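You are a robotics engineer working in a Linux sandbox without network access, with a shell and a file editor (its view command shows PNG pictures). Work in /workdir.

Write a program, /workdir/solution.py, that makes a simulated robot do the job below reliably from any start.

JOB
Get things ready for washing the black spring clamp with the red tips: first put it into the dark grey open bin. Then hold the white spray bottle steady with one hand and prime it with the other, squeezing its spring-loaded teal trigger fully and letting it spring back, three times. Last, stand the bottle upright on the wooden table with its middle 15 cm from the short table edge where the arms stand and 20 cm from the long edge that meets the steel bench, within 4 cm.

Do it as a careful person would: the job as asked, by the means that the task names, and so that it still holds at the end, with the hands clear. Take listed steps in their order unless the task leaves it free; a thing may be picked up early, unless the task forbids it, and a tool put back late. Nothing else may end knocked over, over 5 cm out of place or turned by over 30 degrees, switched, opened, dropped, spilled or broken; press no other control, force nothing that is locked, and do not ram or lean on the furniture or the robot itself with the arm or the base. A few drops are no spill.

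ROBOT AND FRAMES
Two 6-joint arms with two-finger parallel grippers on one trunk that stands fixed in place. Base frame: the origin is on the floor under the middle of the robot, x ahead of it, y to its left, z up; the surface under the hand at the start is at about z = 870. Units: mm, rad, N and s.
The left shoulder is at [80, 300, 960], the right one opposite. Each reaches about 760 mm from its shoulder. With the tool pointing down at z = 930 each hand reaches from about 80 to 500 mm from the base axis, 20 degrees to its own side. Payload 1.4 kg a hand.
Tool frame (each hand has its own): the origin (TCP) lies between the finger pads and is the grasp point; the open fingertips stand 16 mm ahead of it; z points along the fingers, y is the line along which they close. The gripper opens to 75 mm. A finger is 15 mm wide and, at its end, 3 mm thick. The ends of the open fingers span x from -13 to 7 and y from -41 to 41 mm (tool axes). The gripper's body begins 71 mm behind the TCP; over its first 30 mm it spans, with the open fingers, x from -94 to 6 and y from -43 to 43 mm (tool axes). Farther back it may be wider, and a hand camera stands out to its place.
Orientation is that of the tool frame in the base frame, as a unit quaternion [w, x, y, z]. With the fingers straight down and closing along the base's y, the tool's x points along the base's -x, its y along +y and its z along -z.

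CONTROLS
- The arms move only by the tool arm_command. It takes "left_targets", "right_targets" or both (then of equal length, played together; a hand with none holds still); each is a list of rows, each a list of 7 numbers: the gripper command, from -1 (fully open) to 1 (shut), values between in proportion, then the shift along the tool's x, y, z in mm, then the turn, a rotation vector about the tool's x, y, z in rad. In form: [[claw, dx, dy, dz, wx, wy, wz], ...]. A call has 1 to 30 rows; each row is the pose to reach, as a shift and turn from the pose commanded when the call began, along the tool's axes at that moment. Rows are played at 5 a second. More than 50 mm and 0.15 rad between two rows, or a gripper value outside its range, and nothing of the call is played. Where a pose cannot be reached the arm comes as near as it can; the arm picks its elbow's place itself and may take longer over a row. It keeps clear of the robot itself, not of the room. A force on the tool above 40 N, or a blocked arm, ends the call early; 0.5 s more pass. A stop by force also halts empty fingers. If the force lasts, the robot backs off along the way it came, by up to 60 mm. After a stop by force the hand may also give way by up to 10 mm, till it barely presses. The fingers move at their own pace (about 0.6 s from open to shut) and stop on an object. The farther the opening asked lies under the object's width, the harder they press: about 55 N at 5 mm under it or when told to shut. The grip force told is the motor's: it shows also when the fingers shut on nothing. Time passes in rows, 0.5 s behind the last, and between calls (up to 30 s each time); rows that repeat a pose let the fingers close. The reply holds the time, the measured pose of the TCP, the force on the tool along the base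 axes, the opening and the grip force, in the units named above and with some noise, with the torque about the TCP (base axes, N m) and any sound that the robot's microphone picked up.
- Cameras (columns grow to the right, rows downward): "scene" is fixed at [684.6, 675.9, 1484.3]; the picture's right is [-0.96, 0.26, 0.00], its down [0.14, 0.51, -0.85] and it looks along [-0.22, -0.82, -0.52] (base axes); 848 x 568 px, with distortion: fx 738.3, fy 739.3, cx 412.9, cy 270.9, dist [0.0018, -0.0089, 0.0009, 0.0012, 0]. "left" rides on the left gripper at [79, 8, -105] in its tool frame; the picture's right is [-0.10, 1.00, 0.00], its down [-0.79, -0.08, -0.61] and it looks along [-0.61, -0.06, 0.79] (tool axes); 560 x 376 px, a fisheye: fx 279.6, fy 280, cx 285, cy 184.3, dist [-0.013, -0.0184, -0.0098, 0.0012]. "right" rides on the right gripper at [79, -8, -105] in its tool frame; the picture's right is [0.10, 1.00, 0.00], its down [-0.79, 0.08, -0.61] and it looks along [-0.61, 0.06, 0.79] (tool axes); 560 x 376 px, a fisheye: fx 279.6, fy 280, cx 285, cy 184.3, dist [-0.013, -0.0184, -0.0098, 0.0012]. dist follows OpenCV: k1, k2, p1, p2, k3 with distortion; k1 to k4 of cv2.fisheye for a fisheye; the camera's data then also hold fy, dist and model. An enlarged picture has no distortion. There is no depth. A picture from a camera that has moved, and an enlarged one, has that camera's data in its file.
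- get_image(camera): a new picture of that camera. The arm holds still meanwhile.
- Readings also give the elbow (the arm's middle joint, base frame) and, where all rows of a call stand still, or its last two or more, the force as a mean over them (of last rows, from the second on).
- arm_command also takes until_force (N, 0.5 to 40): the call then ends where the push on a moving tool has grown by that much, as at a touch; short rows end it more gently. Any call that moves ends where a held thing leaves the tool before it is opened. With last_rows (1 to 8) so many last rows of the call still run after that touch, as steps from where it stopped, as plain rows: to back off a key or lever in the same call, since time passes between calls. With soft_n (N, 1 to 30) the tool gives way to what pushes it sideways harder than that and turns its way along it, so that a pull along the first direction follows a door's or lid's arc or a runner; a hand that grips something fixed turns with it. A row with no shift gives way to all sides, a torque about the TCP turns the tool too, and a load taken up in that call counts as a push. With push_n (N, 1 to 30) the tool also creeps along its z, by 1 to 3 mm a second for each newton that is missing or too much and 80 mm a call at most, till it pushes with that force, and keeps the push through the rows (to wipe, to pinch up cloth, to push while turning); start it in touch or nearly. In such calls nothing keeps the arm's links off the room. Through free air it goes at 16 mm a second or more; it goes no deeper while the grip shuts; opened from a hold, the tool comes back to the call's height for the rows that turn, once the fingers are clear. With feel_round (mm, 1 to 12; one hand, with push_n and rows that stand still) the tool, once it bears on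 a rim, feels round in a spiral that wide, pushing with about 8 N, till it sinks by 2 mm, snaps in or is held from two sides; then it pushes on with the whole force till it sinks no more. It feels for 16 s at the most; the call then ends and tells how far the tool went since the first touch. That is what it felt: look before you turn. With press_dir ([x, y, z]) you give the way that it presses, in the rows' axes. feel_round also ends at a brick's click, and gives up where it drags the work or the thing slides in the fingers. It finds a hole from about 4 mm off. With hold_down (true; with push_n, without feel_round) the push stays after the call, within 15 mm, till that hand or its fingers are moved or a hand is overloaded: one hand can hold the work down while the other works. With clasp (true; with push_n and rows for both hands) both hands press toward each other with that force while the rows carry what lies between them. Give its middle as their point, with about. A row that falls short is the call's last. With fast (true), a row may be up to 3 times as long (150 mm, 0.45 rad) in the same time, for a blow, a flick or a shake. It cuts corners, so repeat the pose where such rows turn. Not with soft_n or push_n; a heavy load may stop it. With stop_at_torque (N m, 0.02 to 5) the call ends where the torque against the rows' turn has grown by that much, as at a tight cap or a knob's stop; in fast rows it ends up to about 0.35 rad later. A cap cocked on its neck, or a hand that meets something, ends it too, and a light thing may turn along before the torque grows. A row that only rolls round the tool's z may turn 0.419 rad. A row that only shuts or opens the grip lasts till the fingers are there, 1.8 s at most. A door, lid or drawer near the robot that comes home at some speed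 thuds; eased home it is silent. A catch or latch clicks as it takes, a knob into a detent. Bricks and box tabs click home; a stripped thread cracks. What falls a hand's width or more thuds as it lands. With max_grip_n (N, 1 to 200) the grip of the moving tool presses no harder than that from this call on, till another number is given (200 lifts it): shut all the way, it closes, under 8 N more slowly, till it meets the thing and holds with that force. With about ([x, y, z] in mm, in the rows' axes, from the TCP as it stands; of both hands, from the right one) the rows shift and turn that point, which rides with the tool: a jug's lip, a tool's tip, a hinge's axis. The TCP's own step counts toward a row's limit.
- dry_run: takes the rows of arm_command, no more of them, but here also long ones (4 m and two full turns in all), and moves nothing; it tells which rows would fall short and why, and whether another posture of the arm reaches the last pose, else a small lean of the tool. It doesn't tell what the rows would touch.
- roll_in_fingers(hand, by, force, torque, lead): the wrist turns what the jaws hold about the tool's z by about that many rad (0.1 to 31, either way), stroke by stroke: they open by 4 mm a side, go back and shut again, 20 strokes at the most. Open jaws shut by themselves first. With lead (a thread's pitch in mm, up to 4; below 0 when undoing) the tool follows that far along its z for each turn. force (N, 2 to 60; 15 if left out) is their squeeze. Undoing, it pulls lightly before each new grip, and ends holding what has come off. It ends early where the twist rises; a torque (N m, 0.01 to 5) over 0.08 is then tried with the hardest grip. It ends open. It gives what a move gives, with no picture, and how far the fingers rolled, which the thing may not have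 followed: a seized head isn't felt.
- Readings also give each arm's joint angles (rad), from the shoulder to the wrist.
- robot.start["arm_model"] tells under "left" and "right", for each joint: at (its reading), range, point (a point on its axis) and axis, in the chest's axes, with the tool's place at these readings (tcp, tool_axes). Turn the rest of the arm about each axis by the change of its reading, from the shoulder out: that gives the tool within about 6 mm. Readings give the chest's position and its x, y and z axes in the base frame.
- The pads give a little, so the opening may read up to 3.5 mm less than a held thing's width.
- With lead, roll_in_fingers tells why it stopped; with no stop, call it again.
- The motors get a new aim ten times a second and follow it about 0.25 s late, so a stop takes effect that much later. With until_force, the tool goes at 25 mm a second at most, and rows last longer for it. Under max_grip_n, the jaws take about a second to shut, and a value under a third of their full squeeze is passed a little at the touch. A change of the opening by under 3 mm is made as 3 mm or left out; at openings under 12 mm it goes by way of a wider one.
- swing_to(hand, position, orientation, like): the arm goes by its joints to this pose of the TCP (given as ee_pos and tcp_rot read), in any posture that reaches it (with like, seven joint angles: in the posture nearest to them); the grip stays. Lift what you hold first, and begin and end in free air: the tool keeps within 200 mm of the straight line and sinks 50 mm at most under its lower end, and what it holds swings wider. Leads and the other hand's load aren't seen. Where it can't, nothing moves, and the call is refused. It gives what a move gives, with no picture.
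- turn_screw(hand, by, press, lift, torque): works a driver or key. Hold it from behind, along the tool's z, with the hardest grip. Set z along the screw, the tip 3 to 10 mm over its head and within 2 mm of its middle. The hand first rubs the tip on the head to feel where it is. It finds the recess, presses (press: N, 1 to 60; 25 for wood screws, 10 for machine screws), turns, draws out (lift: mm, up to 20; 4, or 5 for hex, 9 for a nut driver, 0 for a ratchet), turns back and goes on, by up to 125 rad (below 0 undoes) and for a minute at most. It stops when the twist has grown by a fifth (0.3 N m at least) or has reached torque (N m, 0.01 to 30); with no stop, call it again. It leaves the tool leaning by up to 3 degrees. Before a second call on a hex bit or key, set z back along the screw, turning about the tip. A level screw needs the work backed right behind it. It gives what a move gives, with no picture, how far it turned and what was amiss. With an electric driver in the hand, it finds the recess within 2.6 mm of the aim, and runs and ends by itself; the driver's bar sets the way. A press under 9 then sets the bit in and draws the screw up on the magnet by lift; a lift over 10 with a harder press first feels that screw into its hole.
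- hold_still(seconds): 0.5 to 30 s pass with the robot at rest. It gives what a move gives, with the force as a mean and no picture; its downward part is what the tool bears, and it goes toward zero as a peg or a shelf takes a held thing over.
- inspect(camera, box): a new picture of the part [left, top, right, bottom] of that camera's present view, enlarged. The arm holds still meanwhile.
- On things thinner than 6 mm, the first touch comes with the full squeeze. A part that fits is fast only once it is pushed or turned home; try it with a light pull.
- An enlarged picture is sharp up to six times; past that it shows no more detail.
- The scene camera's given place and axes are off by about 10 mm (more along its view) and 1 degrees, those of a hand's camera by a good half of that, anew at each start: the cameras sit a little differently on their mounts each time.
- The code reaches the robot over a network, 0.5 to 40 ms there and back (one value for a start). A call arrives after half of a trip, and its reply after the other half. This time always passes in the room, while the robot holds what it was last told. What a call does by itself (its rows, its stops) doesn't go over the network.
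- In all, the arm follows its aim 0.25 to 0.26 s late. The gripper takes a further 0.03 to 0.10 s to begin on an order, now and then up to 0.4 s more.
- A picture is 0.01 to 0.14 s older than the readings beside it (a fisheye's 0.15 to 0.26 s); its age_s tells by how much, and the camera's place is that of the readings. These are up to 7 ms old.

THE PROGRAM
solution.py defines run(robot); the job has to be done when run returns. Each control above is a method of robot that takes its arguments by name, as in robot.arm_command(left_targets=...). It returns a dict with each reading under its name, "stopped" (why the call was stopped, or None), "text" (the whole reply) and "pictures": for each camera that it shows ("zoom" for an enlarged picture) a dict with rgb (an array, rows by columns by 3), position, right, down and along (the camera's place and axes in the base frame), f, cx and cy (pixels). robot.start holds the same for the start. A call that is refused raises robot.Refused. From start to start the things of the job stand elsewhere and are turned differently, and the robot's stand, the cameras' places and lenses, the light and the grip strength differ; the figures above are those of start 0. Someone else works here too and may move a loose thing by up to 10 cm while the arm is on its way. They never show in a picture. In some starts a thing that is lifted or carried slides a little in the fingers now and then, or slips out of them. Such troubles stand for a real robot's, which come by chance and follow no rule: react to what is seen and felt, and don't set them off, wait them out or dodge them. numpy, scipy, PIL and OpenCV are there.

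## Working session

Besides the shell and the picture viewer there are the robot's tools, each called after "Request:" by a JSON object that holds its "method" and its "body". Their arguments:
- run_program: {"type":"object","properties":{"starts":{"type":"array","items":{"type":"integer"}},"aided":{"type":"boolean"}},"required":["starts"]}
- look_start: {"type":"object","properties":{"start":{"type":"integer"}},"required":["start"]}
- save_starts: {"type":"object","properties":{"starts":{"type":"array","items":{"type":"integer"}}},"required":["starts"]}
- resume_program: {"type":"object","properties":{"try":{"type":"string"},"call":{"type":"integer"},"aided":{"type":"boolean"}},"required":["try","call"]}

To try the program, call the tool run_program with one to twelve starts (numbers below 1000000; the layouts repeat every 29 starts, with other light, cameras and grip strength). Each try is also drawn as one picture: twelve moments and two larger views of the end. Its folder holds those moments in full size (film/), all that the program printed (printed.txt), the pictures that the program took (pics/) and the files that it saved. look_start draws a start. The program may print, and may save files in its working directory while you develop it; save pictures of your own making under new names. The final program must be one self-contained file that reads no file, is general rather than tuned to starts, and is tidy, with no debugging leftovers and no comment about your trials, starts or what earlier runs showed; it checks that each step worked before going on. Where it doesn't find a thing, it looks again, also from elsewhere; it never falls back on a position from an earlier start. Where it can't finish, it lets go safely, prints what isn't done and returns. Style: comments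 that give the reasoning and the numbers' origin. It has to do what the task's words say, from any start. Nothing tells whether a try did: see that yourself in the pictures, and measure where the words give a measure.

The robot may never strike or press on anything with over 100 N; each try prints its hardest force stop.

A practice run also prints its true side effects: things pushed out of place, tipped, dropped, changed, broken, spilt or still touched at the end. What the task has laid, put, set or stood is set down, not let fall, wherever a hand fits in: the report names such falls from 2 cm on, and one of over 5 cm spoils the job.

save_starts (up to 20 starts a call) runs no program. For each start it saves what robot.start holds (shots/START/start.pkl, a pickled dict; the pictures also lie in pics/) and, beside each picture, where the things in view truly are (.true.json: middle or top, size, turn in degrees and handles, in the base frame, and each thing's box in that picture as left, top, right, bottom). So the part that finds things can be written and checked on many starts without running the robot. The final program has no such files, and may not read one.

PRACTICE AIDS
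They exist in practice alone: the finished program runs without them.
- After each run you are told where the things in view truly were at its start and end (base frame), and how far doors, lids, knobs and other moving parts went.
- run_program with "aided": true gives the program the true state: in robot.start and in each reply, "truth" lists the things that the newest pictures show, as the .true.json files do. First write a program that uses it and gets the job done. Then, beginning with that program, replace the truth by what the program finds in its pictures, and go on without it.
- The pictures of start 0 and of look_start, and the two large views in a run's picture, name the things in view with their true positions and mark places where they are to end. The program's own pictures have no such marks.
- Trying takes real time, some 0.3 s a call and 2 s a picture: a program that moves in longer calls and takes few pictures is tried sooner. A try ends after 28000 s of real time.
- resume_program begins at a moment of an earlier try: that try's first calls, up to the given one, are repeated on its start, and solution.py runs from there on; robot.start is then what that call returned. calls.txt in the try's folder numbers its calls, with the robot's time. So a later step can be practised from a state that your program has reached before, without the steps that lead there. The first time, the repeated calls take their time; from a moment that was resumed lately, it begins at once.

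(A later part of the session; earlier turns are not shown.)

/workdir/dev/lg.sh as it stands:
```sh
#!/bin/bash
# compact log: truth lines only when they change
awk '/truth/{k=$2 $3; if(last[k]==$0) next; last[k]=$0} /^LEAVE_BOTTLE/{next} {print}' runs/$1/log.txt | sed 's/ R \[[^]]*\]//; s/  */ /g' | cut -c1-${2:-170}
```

```bash
cd /workdir; dev/lg.sh 043_start119 170 | awk '/^PRIME_BOTTLE/{p=1} p' | cut -c1-170 | grep -v "^ head\|^ squeeze"; grep -h "corner" runs/043_start119/log.txt
```

```text
PRIME_BOTTLE
 l #40 move 288 [410 301 1032|-180 16 179] miss [-0.4 1.3 2.1] [ 0.6 -0.1 0.3] F [ 4. -1. 2.] w 0.0
 r #41 move 286 [581 -105 1156|178 73 178] miss [ 1.4 0.3 -1.4] [ 0. 0.2 -0.1] F [-4. -3. -4.] w 0.0
 r #42 grip [75.] w 74.9 gf 0.1 shift [0.2 0.4 0.4] [ 0.1 -0.3 -0.1]
 look 15 right bottle bo 72/203 tu? 0/7 err [ 7.2 16.3 -11.5] [-3.6 3.1 0.1] [672 -102 870|179 -0 -0]
 r #44 move 45 [629 -102 1135|178 69 179] miss [ 0.2 -0.3 -0.5] [0.3 0.2 0.3] F [-5. -2. -3.] w 74.9
 look 16 right bottle bo 69/215 tu 91/34 err [ 7.1 19. -11.2] [-3.9 2.4 2.1] [673 -101 870|-180 -0 -0]
 r #46 move 39 [666 -101 1121|-179 70 -180] miss [-1.2 -0.4 0.6] [-0.2 -0.1 0.4] F [-7. -2. -3.] w 74.9
 look 17 right bottle bo 68/220 tu? 0/7 err [ 8.4 19.2 -12.8] [-3.9 3.5 2. ] [673 -101 870|-180 -0 -0]
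 r #48 grip [ 0 10] w 23.9 gf 11.8 shift [ 2.1 0.5 -2.1] [-0.2 0.5 0. ]
 r #49 grip [ 0 200] w 23.8 gf 59.5 shift [0. 0. 0.] [0. 0. 0.]
 spot 3 [650 -118 870|-134 0 0] 0
CARRY_BOTTLE
 r #50 hop 35 [643 -124 1112|-138 67 177] w 23.8
 r #51 grip [75.] w 74.7 gf 0.1 shift [2.8 1. 5.1] [ 0.1 -1.6 0.4]
 r #52 move 91 [587 -182 1152|-135 68 179] miss [-1. 0.4 0.9] [ 0.1 -0.2 0.1] F [ 5. -0. 2.] w 74.7
 look 18 right bottle bi 92/50 tu 94/69 bl 98/55 bl? 68/19 bo 86/193 err [ 9.8 5.6 -9.7] [-1.2 1.4 2.7] [647 -129 870|-134 -0 -0]
 NEW bottle [647 -129 870|-134 -0 -0]
 r #54 move 6 [585 -193 1154|-134 67 -180] miss [ 0. 0.8 -2. ] [-0.2 0.1 -0.2] F [-10. -1. -7.] w 74.7
 look 19 right bottle bi 72/68 tu 96/114 bl 95/56 bl? 58/19 bo 85/218 err [ 9.7 2.4 -8.9] [-1. 1.4 2.6] [648 -129 870|-134 -0 -0]
 r #56 move 51 [618 -161 1135|-135 68 180] miss [ 0.2 -0.8 -1.1] [ 0. 0.1 -0.3] F [-7. -1. -2.] w 74.7
 look 20 right bottle bi 66/71 tu 98/121 bl 98/55 bl? 67/18 bo 88/221 err [ 12.8 2.5 -10. ] [-1.4 1.6 2.9] [650 -131 870|-133 -0 -0]
 r #58 move 38 [645 -135 1120|-135 67 179] miss [-0.2 -0.1 -1.1] [ 0.1 0.5 -0.3] F [-8. -1. -4.] w 74.7
 look 21 right bottle bi 62/69 tu 96/129 bl 100/56 bl? 61/18 bo 89/210 err [ 14.5 2.6 -10.2] [-1.6 1.6 3.2] [652 -131 870|-133 -0 -0]
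 r #60 grip [ 0 10] w 23.9 gf 12.3 shift [ 1.2 0.7 -2.3] [-0.2 0.1 -0.4]
 r #61 grip [ 0 200] w 23.9 gf 58.9 shift [0. 0.1 0.1] [0. 0. 0.1]
 l #63 move 382 [548 -60 1045|-45 78 -2] miss [-3.1 -1.8 1.6] [-0.5 0. -0.6] F [ 0. -0. 1.] w 0.0
 l #64 grip [75.] w 75.1 gf 0.1 shift [ 0.3 0.1 -1.3] [0.2 0.1 0. ]
 look 22 left bottle bo 69/206 err [6.5 3.8 4. ] [ 1.3 -1.1 2.1] [650 -129 870|-135 -0 -0]
 l #66 move 47 [593 -94 1055|-45 78 -1] miss [ 0. 0.4 -0.8] [-0. 0.1 0.2] F [-5. 2. 3.] w 75.1
 look 23 left bottle bo 78/161 err [5.6 1.5 4.8] [ 0.9 -1. 0.5] [650 -129 870|-139 -0 -0]
 l #68 move 27 [614 -111 1063|-49 78 -1] miss [-0.5 1.1 0.7] [-0. 0.1 0.1] F [-6. 3. -1.] w 75.1
 look 24 left bottle bo 74/149 err [ 5.4 -0.3 3.4] [ 1.2 -1. -0. ] [650 -130 870|-139 -0 -0]
 l #70 move 30 [634 -135 1068|-49 78 -1] miss [-0.8 0.6 0.2] [-0.1 0.1 0.1] F [-7. 6. 0.] w 75.1
 TEXT heard: click {'heard': 'click'}
 l #71 grip [ 0 45] w 42.8 gf 40.2 shift [ 4. 2.7 -4.7] [ 2.2 -1.4 0.8]
 l #72 grip [75.] w 74.9 gf 0.2 shift [-5.6 -6.4 0. ] [-1.1 1.3 -1.2]
 l #73 move 6 [635 -137 1068|-48 78 -0] miss [ 0.4 -0.2 0.4] [0. 0.2 0.2] F [-2. 1. 0.] w 74.9
 TEXT heard: click {'heard': 'click'}
 l #74 grip [ 0 45] w 48.2 gf 40.1 shift [3.1 3.8 0.5] [ 0.8 -1.2 0.9]
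 l #75 grip [75.] w 75.1 gf 0.0 shift [-4. -4.7 0.4] [-0.7 0.6 -1. ]
 l #76 move 2 [634 -135 1069|-48 78 1] miss [0. 0. 0.5] [ 0.1 -0.3 0. ] F [ 1. -0. 0.] w 75.1
 TEXT heard: click {'heard': 'click'}
 l #77 grip [ 0 45] w 43.2 gf 36.1 shift [ 3.3 3.8 -4.2] [ 1.7 -0.7 0.5]
 l #78 grip [75.] w 75.1 gf 0.0 shift [-4.8 -5.6 -0.5] [-1.1 1.3 -1.4]
 l #79 grip [75.] w 75.1 gf 0.1 shift [0.1 0.1 0. ] [0. 0. 0.]
 l #80 move 89 [577 -70 1045|-49 79 1] miss [ 0.8 -0.6 -0.5] [ 0.1 0. -0.2] F [ 5. -4. -2.] w 75.1
STAND_BOTTLE
 l #82 move 403 [409 302 1031|180 15 180] miss [-1.2 2.5 0.5] [ 0.4 0.1 -0.2] F [-2. 1. -0.] w 75.1
 last 0 [599 -178 870|-179 0 0] 0
CARRY_BOTTLE
 r #83 hop 67 [591 -171 1121|-174 66 180] w 23.9
 STOPPED stopped in row 1 (right hand): the force on the tool passed its limit at 40 N (the readings are from after the stop); the commanded pose is now the measured one
>>> Trouble: stopped in row 1 (right hand): the force on the tool passed its limit at 40 N (the readings are from after the stop); the commanded pose is now the measured 
RECOVER
 r #85 grip [75.] w 74.7 gf 0.1 shift [0.2 0.4 0.4] [ 0.1 -0.3 0.1]
 r #86 move 92 [510 -178 1157|-174 67 179] miss [-0.8 0.7 2.2] [ 0.3 -0.6 0.2] F [4. 1. 3.] w 74.7
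 look 25 scene None bi 98/54 tu 97/140 bl 100/69 bl 100/72 bo 78/80 
 NEW bottle [589 -161 870|-175 -0 -0]
 l #88 move 5 [411 298 1031|180 16 -180] miss [ 1. -1.8 0.6] [-0.2 -0.5 -0.2] F [-1. 2. -1.] w 75.1
 r #89 move 197 [409 -301 1028|-179 15 -180] miss [-0.7 -0.8 -2.1] [-0.3 0.8 0.4] F [-4. 0. -2.] w 74.7
 look 26 scene None bi 98/288 tu 99/141 bl 100/69 bl 100/72 bo? 6/47 
STAND_BOTTLE
 l #91 move 2 [411 300 1031|-180 16 180] miss [0.8 0.5 0.6] [ 0.1 -0.4 0.1] F [2. 0. 2.] w 75.1
 look 27 scene bottle bi 97/290 tu 99/140 bl 99/69 bl 100/72 bo? 96/23 [579 -170 870|-174 0 -0]
 NEW bottle [579 -170 870|-174 0 -0]
 r #93 move 117 [348 -250 1116|-175 32 -180] miss [-1.8 -0.7 0.8] [ 0. 0.4 -0.3] F [3. 0. 2.] w 74.7
 look 28 right bottle bi 98/188 tu 95/79 bl 95/45 bl 87/43 bo 82/292 err [-2. 8.7 -7.2] [-1.4 2.1 3.1] [577 -170 870|-175 0 -0]
 r #95 move 135 [414 -300 1028|-180 16 -180] miss [ 3.5 -0.4 -1.9] [-0.2 -0.2 0.3] F [-4. 0. -2.] w 74.7
 r #96 move 195 [493 -177 1160|-176 61 180] miss [ 0.4 0.6 -5.5] [-0. 0.6 -0.4] F [-1. -1. -1.] w 74.7
 look 29 right bottle bi 88/80 tu 93/108 bl 97/36 bo 84/232 err [ 7.9 7.4 -10.6] [-3.2 1.9 3.2] [580 -173 870|-174 0 -0]
 r #98 move 42 [539 -178 1139|-174 61 -180] miss [ 0.2 -0.4 -2.5] [-0.1 0.5 0.1] F [-4. -0. -3.] w 74.7
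 look 30 right bottle bi 44/73 tu 92/117 bl 97/32 bo 88/214 err [ 11.2 8.1 -11.2] [-3.1 2.1 3.7] [583 -175 870|-174 0 -0]
 r #100 move 37 [575 -177 1122|-174 61 179] miss [-0.6 -0.7 -0. ] [ 0.2 0.4 -0. ] F [-4. 0. -3.] w 74.7
 look 31 right bottle bi 47/36 tu 93/122 bl? 83/23 bo 86/219 err [ 12.1 9.5 -11. ] [-3. 2.2 3.7] [583 -175 870|-174 0 -0]
 r #102 grip [ 0 10] w 23.9 gf 11.8 shift [3.1 0.1 3.3] [-0.2 -0.9 -0.1]
 r #103 grip [ 0 200] w 23.8 gf 59.5 shift [ 0. 0.1 -0.1] [-0.1 0.1 0.1]
 last 0 [599 -178 870|-179 0 0] 0
CARRY_BOTTLE
 r #104 hop 14 [592 -169 1127|-179 61 -180] w 23.8
 r #105 grip [75.] w 74.9 gf 0.1 shift [3.9 0.2 1.4] [ 0.2 -0.9 -0.3]
 r #106 move 92 [517 -169 1174|-180 62 180] miss [-0.1 -0.5 3.8] [ 0.1 -0.5 -0.2] F [3. 0. 2.] w 74.9
 look 32 right bottle bi 89/27 tu 91/101 bo 84/192 err [ 5.3 10.8 -12.2] [-3. 2.5 2.5] [580 -169 870|180 0 -0]
 NEW bottle [580 -169 870|180 0 -0]
 r #108 move 215 [409 -300 1028|-180 15 -180] miss [-1.1 0.5 -1.7] [-0.2 0.5 0.2] F [1. 0. 2.] w 74.9
 look 33 scene bottle bi 98/290 tu 99/138 bl 100/69 bl 100/72 bo 100/34 [585 -167 870|-180 0 -0]
>>> Done: the clamp is in the bin, and the bottle is primed and stands in its place.
cpu 56
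 corner [453 -380 870|1 0 0] 0.96
```

```bash
cd /workdir; for s in 116 117 118 119 120 121 122 123 124 125; do echo -n "$s "; grep -h " corner" runs/043_start$s/log.txt | tail -1 | tr '\n' ' '; grep -h "^ spot\|^ last" runs/043_start$s/log.txt | tail -1 | tr '\n' ' '; grep -h "look.* bottle " runs/043_start$s/log.txt | tail -2 | awk '{n=split($0,a,"["); printf "%s[%s ", $3, a[n]}'; echo; done; cat dev/src/36_table.py
```

```text
116  corner [458 -444 870|0 0 0] 0.94  last 0 [608 -244 870|180 0 0] 0 right[590 -250 870|-175 0 -0] scene[592 -245 870|-176 0 0] 
117  corner [454 -398 870|0 0 0] 0.94  last 0 [604 -198 870|-180 0 0] 0 right[597 -200 870|-178 0 -0] scene[599 -199 870|-178 0 0] 
118  corner [448 -410 870|0 0 0] 0.93  last 0 [598 -210 870|-180 0 0] 0 right[589 -210 870|-179 0 -0] scene[590 -212 870|-179 0 0] 
119  corner [453 -380 870|1 0 0] 0.96  last 0 [599 -178 870|-179 0 0] 0 right[580 -169 870|180 0 -0] scene[585 -167 870|-180 0 -0] 
120  corner [454 -350 870|0 0 0] 0.87  last 0 [604 -150 870|-180 0 0] 0 right[597 -150 870|-178 0 -0] scene[598 -148 870|-177 0 0] 
121  corner [446 -464 870|0 0 0] 0.92  last 0 [596 -264 870|180 0 0] 0 right[594 -259 870|-178 0 -0] scene[599 -257 870|-178 -0 0] 
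122  corner [446 -414 870|0 0 0] 0.86  last 0 [596 -214 870|-180 0 0] 0 right[593 -210 870|-179 0 -0] scene[592 -207 870|-180 0 0] 
123  corner [445 -420 870|-1 0 0] 0.92  last 0 [598 -222 870|179 0 0] 0 right[595 -220 870|-178 0 -0] scene[595 -219 870|-178 0 0] 
124  corner [446 -404 870|0 0 0] 0.92  last 0 [596 -204 870|180 0 0] 0 right[602 -203 870|-178 0 0] scene[606 -199 870|-178 0 -0] 
125  corner [501 -409 870|1 0 0] 0.77  last 0 [648 -207 870|-179 0 0] 0 right[632 -205 870|-177 0 -0] scene[636 -208 870|-177 0 -0] 


def table_corner(world, view):
    """Pose of the table's corner between the short edge and the bench edge (x and y point onto the table)
    in a picture from above it, and how clear the fainter of the two edges is, 0 to 1."""
    cell, thickness, found = 2.0, 18.0, []
    xs, ys = np.arange(340, 900, cell), np.arange(-640, 60, cell)

    def mean(image, axis, first, last):
        """Mean of the cells from first to last mm further along an axis."""
        steps = np.arange(round(first / cell), round(last / cell) + 1)
        return np.mean([np.roll(image, -step, axis) for step in steps], axis=0)

    for yaw in np.radians(np.arange(-4, 4.1, 1)):  # the robot stands about square to the table
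        grid = box(xs, ys, [TABLE_Z]) @ turn(2, yaw).T
        pixels, seen = view.project(grid)
        seen[seen] = np.isinf(world.first_hit(view.eye, grid[seen], world.solids())[0])
        pixels, seen = pixels.reshape(len(xs), -1, 2), seen.reshape(len(xs), -1)
        light, wood = np.log(lookup(view.rgb[..., 1], pixels) + 10), lookup(view.maps["wood"], pixels) * seen
        drops = [ramp(mean(light, axis, 2, 4) - mean(light, axis, -4, -2), 0.04, 0.5) * (mean(seen, axis, -6, 6) == 1)
                 for axis in (0, 1)]
        # At the short edge it gets darker twice: onto the board's side, and under the board.
        height = view.eye[2] - TABLE_Z
        lower = np.round((xs - (xs - view.eye[0]) * thickness / (height + thickness) - xs[0]) / cell).astype(int)
        short = mean(wood, 0, 4, 60) * (drops[0] + drops[0][np.maximum(lower, 0)]) / 2
        # Beyond the bench edge no wood follows, as it does beyond the slots in the top.
        long = mean(wood, 1, 4, 30) * mean(seen - wood, 1, -60, -10) * drops[1]
        short, long = mean(short, 1, 0, 240), mean(long, 0, 0, 240)
        i, j = np.unravel_index(np.argmax((short + long)[:-130, :-130]), short.shape - np.array(130))
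        found.append((short[i, j] + long[i, j], min(short[i, j], long[i, j]), pose(turn(2, yaw), grid[i * len(ys) + j])))
    _, clarity, corner = max(found, key=lambda entry: entry[0])
    return corner, clarity


def red_in_bin(world, view):
    """Whether something red shows through the bin's opening. The clamp's tips are 15 by 16 mm."""
    cell = 1.5
    opening = box(*[np.arange(BIN_WALL + 3 - half, half - BIN_WALL - 3, cell) for half in BIN_HALF], [BIN_HEIGHT])
    pixels, seen = view.project(apply(world["bin"], opening))
    return np.sum((lookup(view.maps["red"], pixels[None])[0] > 0.5) & seen) * cell ** 2 > 30
```

```bash
cd /workdir; ls runs | tail -15; wc -l dev/src/*
```

```text
040_start43
040_start53
042_start14
042_start43
042_start72
043_start116
043_start117
043_start118
043_start119
043_start120
043_start121
043_start122
043_start123
043_start124
043_start125
    16 dev/src/00_head.py
   151 dev/src/10_kin.py
   109 dev/src/20_shapes.py
    34 dev/src/25_models.py
    40 dev/src/27_hand.py
   113 dev/src/30_view.py
   248 dev/src/35_world.py
    40 dev/src/36_table.py
    27 dev/src/37_mount.py
   119 dev/src/40_arm.py
    94 dev/src/42_hand.py
    74 dev/src/45_room.py
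   109 dev/src/50_sight.py
   370 dev/src/55_plan.py
   356 dev/src/60_job.py
    37 dev/src/exp_motion.py
  1937 total
```

```bash
cd /workdir; cat dev/src/60_job.py
```

```text
# ---------------------------------------------------------------- the job
GOAL_TOLERANCE = 20.0  # half of what is allowed; the rest is for the error in finding the edges
STROKES = 3
TRIES = 7
CLAMP_WEIGHT, BOTTLE_WEIGHT = 1.0, 10.0  # N, from how far they bend the arm
CLAMP_GRIP = 40.0  # N; the fingertips have only a small patch of it to hold on to
DRAG_PRESS = 4.0  # N; enough for the fingertips to hold it better than the table does
HOP_HEIGHT = 10.0  # the bottle is carried this low, so that a slip does no harm
SQUEEZED = 42.0, 53.0  # opening with the trigger home: 63 from collar to trigger, less 12 to 18 of stroke


def lookout(x, y, height=160.0, heading=0.0, dip=1.3):
    """A hand's pose over the near end of the table, from where its camera overlooks it."""
    return pose(aimed(heading, dip), [x, y, TABLE_Z + height])


class Job:
    """The left hand takes the clamp and works the trigger; the right one holds and carries the bottle."""

    def __init__(self, robot):
        self.hands = self.left, self.right = Hand(robot, "left"), Hand(robot, "right")
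        self.sight = Sight(robot, self.hands)
        self.world = self.sight.world
        self.plan = Planner(self.world, self.hands)
        self.picked_at = None
        self.at_bottle = []  # the hands whose fingers are round it
        self.drift = np.zeros(2)
        self.strokes = 0

    # ---- getting about

    def travel(self, hand, T):
        hand.follow(self.plan.route(hand, hand.joints(T)), 22.0 if hand.load else 32.0)

    def park(self, hand):
        self.travel(hand, self.plan.clear_of_all(hand, lookout(410, hand.kin.root[1]), 30))

    def close_in(self, hand, name, planner, stations):
        """Go toward a thing by stations, each a function of the planned pose. At each, look at the thing and
        plan anew; if it has been moved meanwhile, begin again with the first. Gives the last plan."""
        plan, stage, seen = planner(hand), 0, False
        for _ in range(len(stations) + 5):
            if plan.cost > FEASIBLE:
                raise Failed(f"the {hand.side} hand cannot get at the {name}")
            if stage == len(stations):
                if not seen:
                    raise Failed(f"the {hand.side} hand does not see the {name}")
                return plan
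            self.travel(hand, stations[stage](plan.pose))
            if hand.load:
                self.check_clamp()
            elif abs(hand.width - plan.opening) > 3:
                hand.grip(plan.opening)
            seen |= self.look_at(hand, name, seen)
            earlier, plan = plan, planner(hand, plan)
            distance, angle = gap(earlier.pose, plan.pose)
            kept = distance < 25 and angle < 0.25 and abs(plan.opening - earlier.opening) < 3
            stage, seen = (stage + 1, seen) if kept else (0, False)
        raise Failed(f"the {name} does not keep still")

    def set_back(self, hand, back, wanted):
        """A station so far back from a pose, on the level, and then as low as leaves the wanted clearance.
        The load stays over the table, in case it slips."""
        def station(T):
            ahead = T[:2, 2] / np.linalg.norm(T[:2, 2])
            to_edge = (inverse(self.plan.corner) @ T @ hand.load[1])[0, 3]
            way = np.clip((to_edge - 45) / max(ahead[0], 0.1), 0, back)
            return self.plan.clear_of_all(hand, shift(*-way * ahead, 30) @ T, wanted)

        return station

    # ---- looking

    def see(self, hand, name):
        if name not in self.sight.look(hand, name)[1]:
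            raise Failed(f"the {name} is not where it was")

    def look_at(self, hand, name, aligned=False):
        """Whether the hand sees a thing. If not, the scene camera has to."""
        seen = name in self.sight.look(hand, name, aligned)[1]
        if not seen:
            self.see(None, name)
        return seen

    def check_unmoved(self, hand, name):
        """A last look before acting on a thing, since it may have been moved while the hand was on its way."""
        planned = self.world[name]
        if name not in self.sight.look(hand, name, aligned=True)[1]:
            self.sight.look(None, name)
        if gap(planned, self.world[name])[0] > 12:
            raise Failed(f"the {name} has been moved")

    def look_from(self, hand, T, name=None):
        self.travel(hand, self.plan.clear_of_all(hand, T, 30))
        return self.sight.look(hand, name)

    def find_corner(self):
        """Measure the table's corner, which the scene camera does not always see."""
        self.right.grip(0)  # shut jaws hide less
        for y, heading in ((-230, 0.1), (-150, 0.1), (-330, 0.0)):
            view, shown = self.look_from(self.right, lookout(410, y, heading=heading))
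            corner, clarity = table_corner(self.world, view)
            if shown and clarity > 0.45:
                self.plan.corner = corner
                return self.park(self.right)
        raise Failed("the table's edges do not show")

    def seek(self, name):
        """Unless a thing's place is known, look for it from one place after another."""
        if name in self.sight.known or name in self.sight.look(target=name)[1]:
            return
        if name == "bottle":  # it is tall and may stand anywhere, so the hand stays short of the table
            places = [(self.right, lookout(350, y, 245, heading, 1.0)) for y, heading in ((-250, 0.1), (-130, -0.1))]
        else:
            places = [(self.left, lookout(470, 240, 220, -0.15, 1.13)), (self.right, lookout(410, -200, 220, 0.4, 1.1)),
                      (self.left, lookout(490, 370, 180, -0.5, 1.05)), (self.left, lookout(430, 100, 190, -0.3, 1.1))]
        for hand, T in places:
            shown = self.look_from(hand, T, name)[1]
            if name in self.sight.known or name != "bottle":
                self.park(hand)
            if name in shown:
                return
        raise Failed(f"the {name} is nowhere to be seen")

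    def survey(self):
        self.sight.look()
        for hand in self.hands:
            if hand.T[2, 3] < TABLE_Z + 60:
                hand.swing(hand.raised(hand.q, 80))
        self.find_corner()
        self.look_from(self.left, lookout(500, 240, 190, -0.15, 1.13))

    # ---- the clamp

    def bin_clamp(self):
        self.seek("bottle")
        self.seek("bin")
        if not self.left.load:
            if self.picked_at and self.clamp_is_in_bin():
                return
            self.seek("clamp")
            self.pick_clamp()
        self.lay_clamp()
        if not self.clamp_is_in_bin():
            raise Failed("the clamp does not show in the bin")

    def pick_clamp(self):
        hand = self.left

        def behind(T):
            return self.plan.clear_of_all(hand, T @ shift(z=-60), 28, up=50)

        while True:
            plan = self.close_in(hand, "clamp", self.plan.pinch_or_drag, (behind, lambda T: hand.above(T, 35)))
            hand.glide(hand.above(plan.pose, 28))
            if plan.end is None:
                self.plan.tried.append(plan.choice[:2])
            if hand.lower(plan.pose) > (7 if plan.end is None else 9):
                raise Failed("the hand has come down on something")
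            self.check_unmoved(hand, "clamp")
            if plan.end is None:
                return self.pinch_clamp(plan)
            self.drag_clamp(plan)
            self.travel(hand, behind(plan.end))
            self.look_at(hand, "clamp")

    def drag_clamp(self, plan):
        hand, (along, askew, _, (drawn, *_)) = self.left, plan.choice
        self.plan.drags_left -= 1
        hand.hop(partial(blend, hand.T, plan.end), -DRAG_PRESS, -3)
        self.world.put("clamp", Body(self.plan.dragged(*np.array([[along, askew, 0.8 * drawn]]).T)[0], CLAMP), STANDING)
        hand.swing(hand.raised(hand.q, 50), 12)

    def pinch_clamp(self, plan):
        hand = self.left
        hand.grip(0, CLAMP_GRIP)
        if hand.width < 4:
            hand.grip(plan.opening)
            raise Failed("the jaws have missed the clamp")
        hand.load, hand.weight = (CLAMP, inverse(hand.T) @ self.world["clamp"]), CLAMP_WEIGHT
        self.picked_at = plan
        self.world.forget("clamp")
        self.sight.known.discard("clamp")
        hand.swing(hand.raised(hand.q, 70), 12)

    def check_clamp(self):
        """See that the clamp is still in the jaws, and how it sits there now."""
        if self.left.width < 4:
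            raise Failed("the clamp has slipped out")
        self.sight.look_at_load(self.left)

    def lay_clamp(self):
        hand = self.left
        self.check_clamp()
        plan = self.close_in(hand, "bin", self.plan.release, (self.set_back(hand, 110, 30), self.set_back(hand, 40, 20)))
        high = self.bring_down(plan)
        self.check_unmoved(hand, "bin")
        if high > 12 and self.plan.wall_margin < 12:
            self.plan.wall_margin += 4
            raise Failed("the clamp has come down on the bin's rim")
        self.let_go(plan)

    def bring_down(self, plan):
        self.travel(self.left, self.left.above(plan.pose, 85))
        return self.left.lower(plan.pose)

    def let_go(self, plan):
        hand = self.left
        hand.load, hand.weight = None, 0.0
        hand.grip(plan.opening)
        hand.swing(hand.raised(hand.q, 110), 12)

    def clamp_is_in_bin(self):
        """Whether the red tips show through the bin's opening, to the scene camera or to a hand above it."""
        if red_in_bin(self.world, self.sight.look()[0]):
            return True
        self.left.grip(0)
        self.travel(self.left, self.plan.viewpoint(self.left, self.world["bin"][:3, 3]))
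        return red_in_bin(self.world, self.sight.look(self.left, "bin")[0])

    # ---- the bottle

    def reach_for_bottle(self, hand, planner, stand_offs):
        """Bring a hand's open jaws round the bottle, along their own axis."""
        stations = [lambda T: self.plan.clear_of_all(hand, T @ shift(z=-stand_offs[0]), 25)]
        stations += [lambda T, back=back: T @ shift(z=-back) for back in stand_offs[1:]]
        plan = self.close_in(hand, "bottle", planner, stations)
        self.at_bottle.append(hand)
        hand.glide(plan.pose, 10)
        return plan.pose

    def leave_bottle(self, hand):
        if hand in self.at_bottle:
            hand.grip(FULL_OPENING)
            hand.glide(hand.T @ shift(z=-STAND_OFF - 30))
            self.at_bottle.remove(hand)

    def take_bottle(self):
        hand = self.right
        if hand in self.at_bottle:
            return
        self.seek("bottle")
        hand.settle(self.reach_for_bottle(hand, self.plan.head_grip, (STAND_OFF + 30, 40)))
        self.check_unmoved(hand, "bottle")
        # Gently at first, so that the hand gives way rather than the bottle.
        hand.grip(0, 10)
        hand.grip(0, 200)
        self.check_bottle()

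    def check_bottle(self):
        if abs(self.right.width - 2 * HEAD_HALF_WIDTH) > 6:
            raise Failed("the bottle's head is not in the jaws")

    def carry_bottle(self, plan):
        """Stand the held bottle on a spot and let go of it, so that it settles flat on its base."""
        hand, start = self.right, self.right.T
        if plan.cost > FEASIBLE:
            raise Failed("there is no room for the bottle")
        way, held = partial(self.plan.on_way, shift(*-self.drift) @ plan.pose, plan.choice), inverse(self.world["bottle"]) @ start
        try:
            hand.hop(lambda shares: way(shares) @ held, BOTTLE_WEIGHT, HOP_HEIGHT)
        finally:
            # If it slips out, it stands about as far along the way as the hand has come.
            places = way(np.linspace(0, 1, 40))
            nearest = np.argmin(np.linalg.norm((places @ held - hand.T)[:, :2, 3], axis=1))
            self.world.put("bottle", Body(places[nearest], BOTTLE), STANDING)
            self.sight.known.discard("bottle")
        self.check_bottle()
        self.leave_bottle(hand)
        self.see(hand, "bottle")
        # It hangs a little aslant from the bent wrist and so lands off its spot, much alike each time.
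        self.drift = np.clip(self.drift + 0.8 * (self.world["bottle"] - plan.pose)[:2, 3], -15, 15)

    def prime_bottle(self):
        """The bottle stands out of the left hand's reach, so the right one first brings it nearer."""
        self.park(self.left)
        self.take_bottle()
        plan = self.plan.priming_spot(self.right, self.left)
        if plan:
            self.carry_bottle(plan)
            self.take_bottle()
        hand = self.left
        T = self.reach_for_bottle(hand, self.plan.squeeze, (STAND_OFF + 60, STAND_OFF, 30))
        while self.strokes < STROKES:
            hand.settle(T)
            self.check_bottle()
            # 45 N is well over what a pump takes. This one clicks near the end of its stroke.
            full = "click" in hand.grip(0, 45)["text"] or SQUEEZED[0] < hand.width < SQUEEZED[1]
            self.strokes += full
            hand.grip(FULL_OPENING)
            if not full:
                raise Failed("the trigger has not gone home")
        self.leave_bottle(hand)

    def stand_bottle(self):
        self.park(self.left)
        self.take_bottle()
        plan = self.plan.last_spot(self.right)
        self.carry_bottle(plan)
        self.park(self.right)
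        self.sight.known.discard("bottle")
        self.seek("bottle")
        off, meant = (np.linalg.norm(apply(inverse(self.plan.corner), T[:3, 3]) - GOAL) for T in (self.world["bottle"], plan.pose))
        if off > max(GOAL_TOLERANCE, meant + 5):
            raise Failed("the bottle stands off its place")

    # ---- when something goes wrong

    def recover(self):
        """Get both hands clear and look over the table again."""
        for hand in self.hands:
            self.leave_bottle(hand)
        hand = self.left
        if hand.load:
            hand.grip(0, CLAMP_GRIP)
            if hand.width < 4:
                hand.load, hand.weight = None, 0.0
        if hand.T[2, 3] < TABLE_Z + 120:
            hand.swing(hand.raised(hand.q, TABLE_Z + 130 - hand.T[2, 3]), 12)
        self.sight.look()
        self.seek("bottle")
        for hand in self.hands:
            self.park(hand)
        self.sight.look()

    def give_up(self):
        """A clamp still in hand goes back where it lay."""
        self.recover()
        if self.left.load:
            self.bring_down(self.picked_at)
            self.let_go(self.picked_at)
            self.park(self.left)


def succeeds(*actions):
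    try:
        for action in actions:
            action()
    except Failed as trouble:
        print(f"Trouble: {trouble}.")
        return False
    return True


def run(robot):
    job = Job(robot)
    steps = [(job.survey, "finding the table's edges"), (job.bin_clamp, "putting the clamp into the bin"),
             (job.prime_bottle, "priming the bottle"), (job.stand_bottle, "standing the bottle in its place")]
    for done, (step, _) in enumerate(steps):
        if not (succeeds(step) or any(succeeds(job.recover, step) for _ in range(TRIES - 1))):
            succeeds(job.give_up)
            print("Not done: " + "; ".join(words for _, words in steps[done:]) + ".")
            return
    print("Done: the clamp is in the bin, and the bottle is primed and stands in its place.")
```

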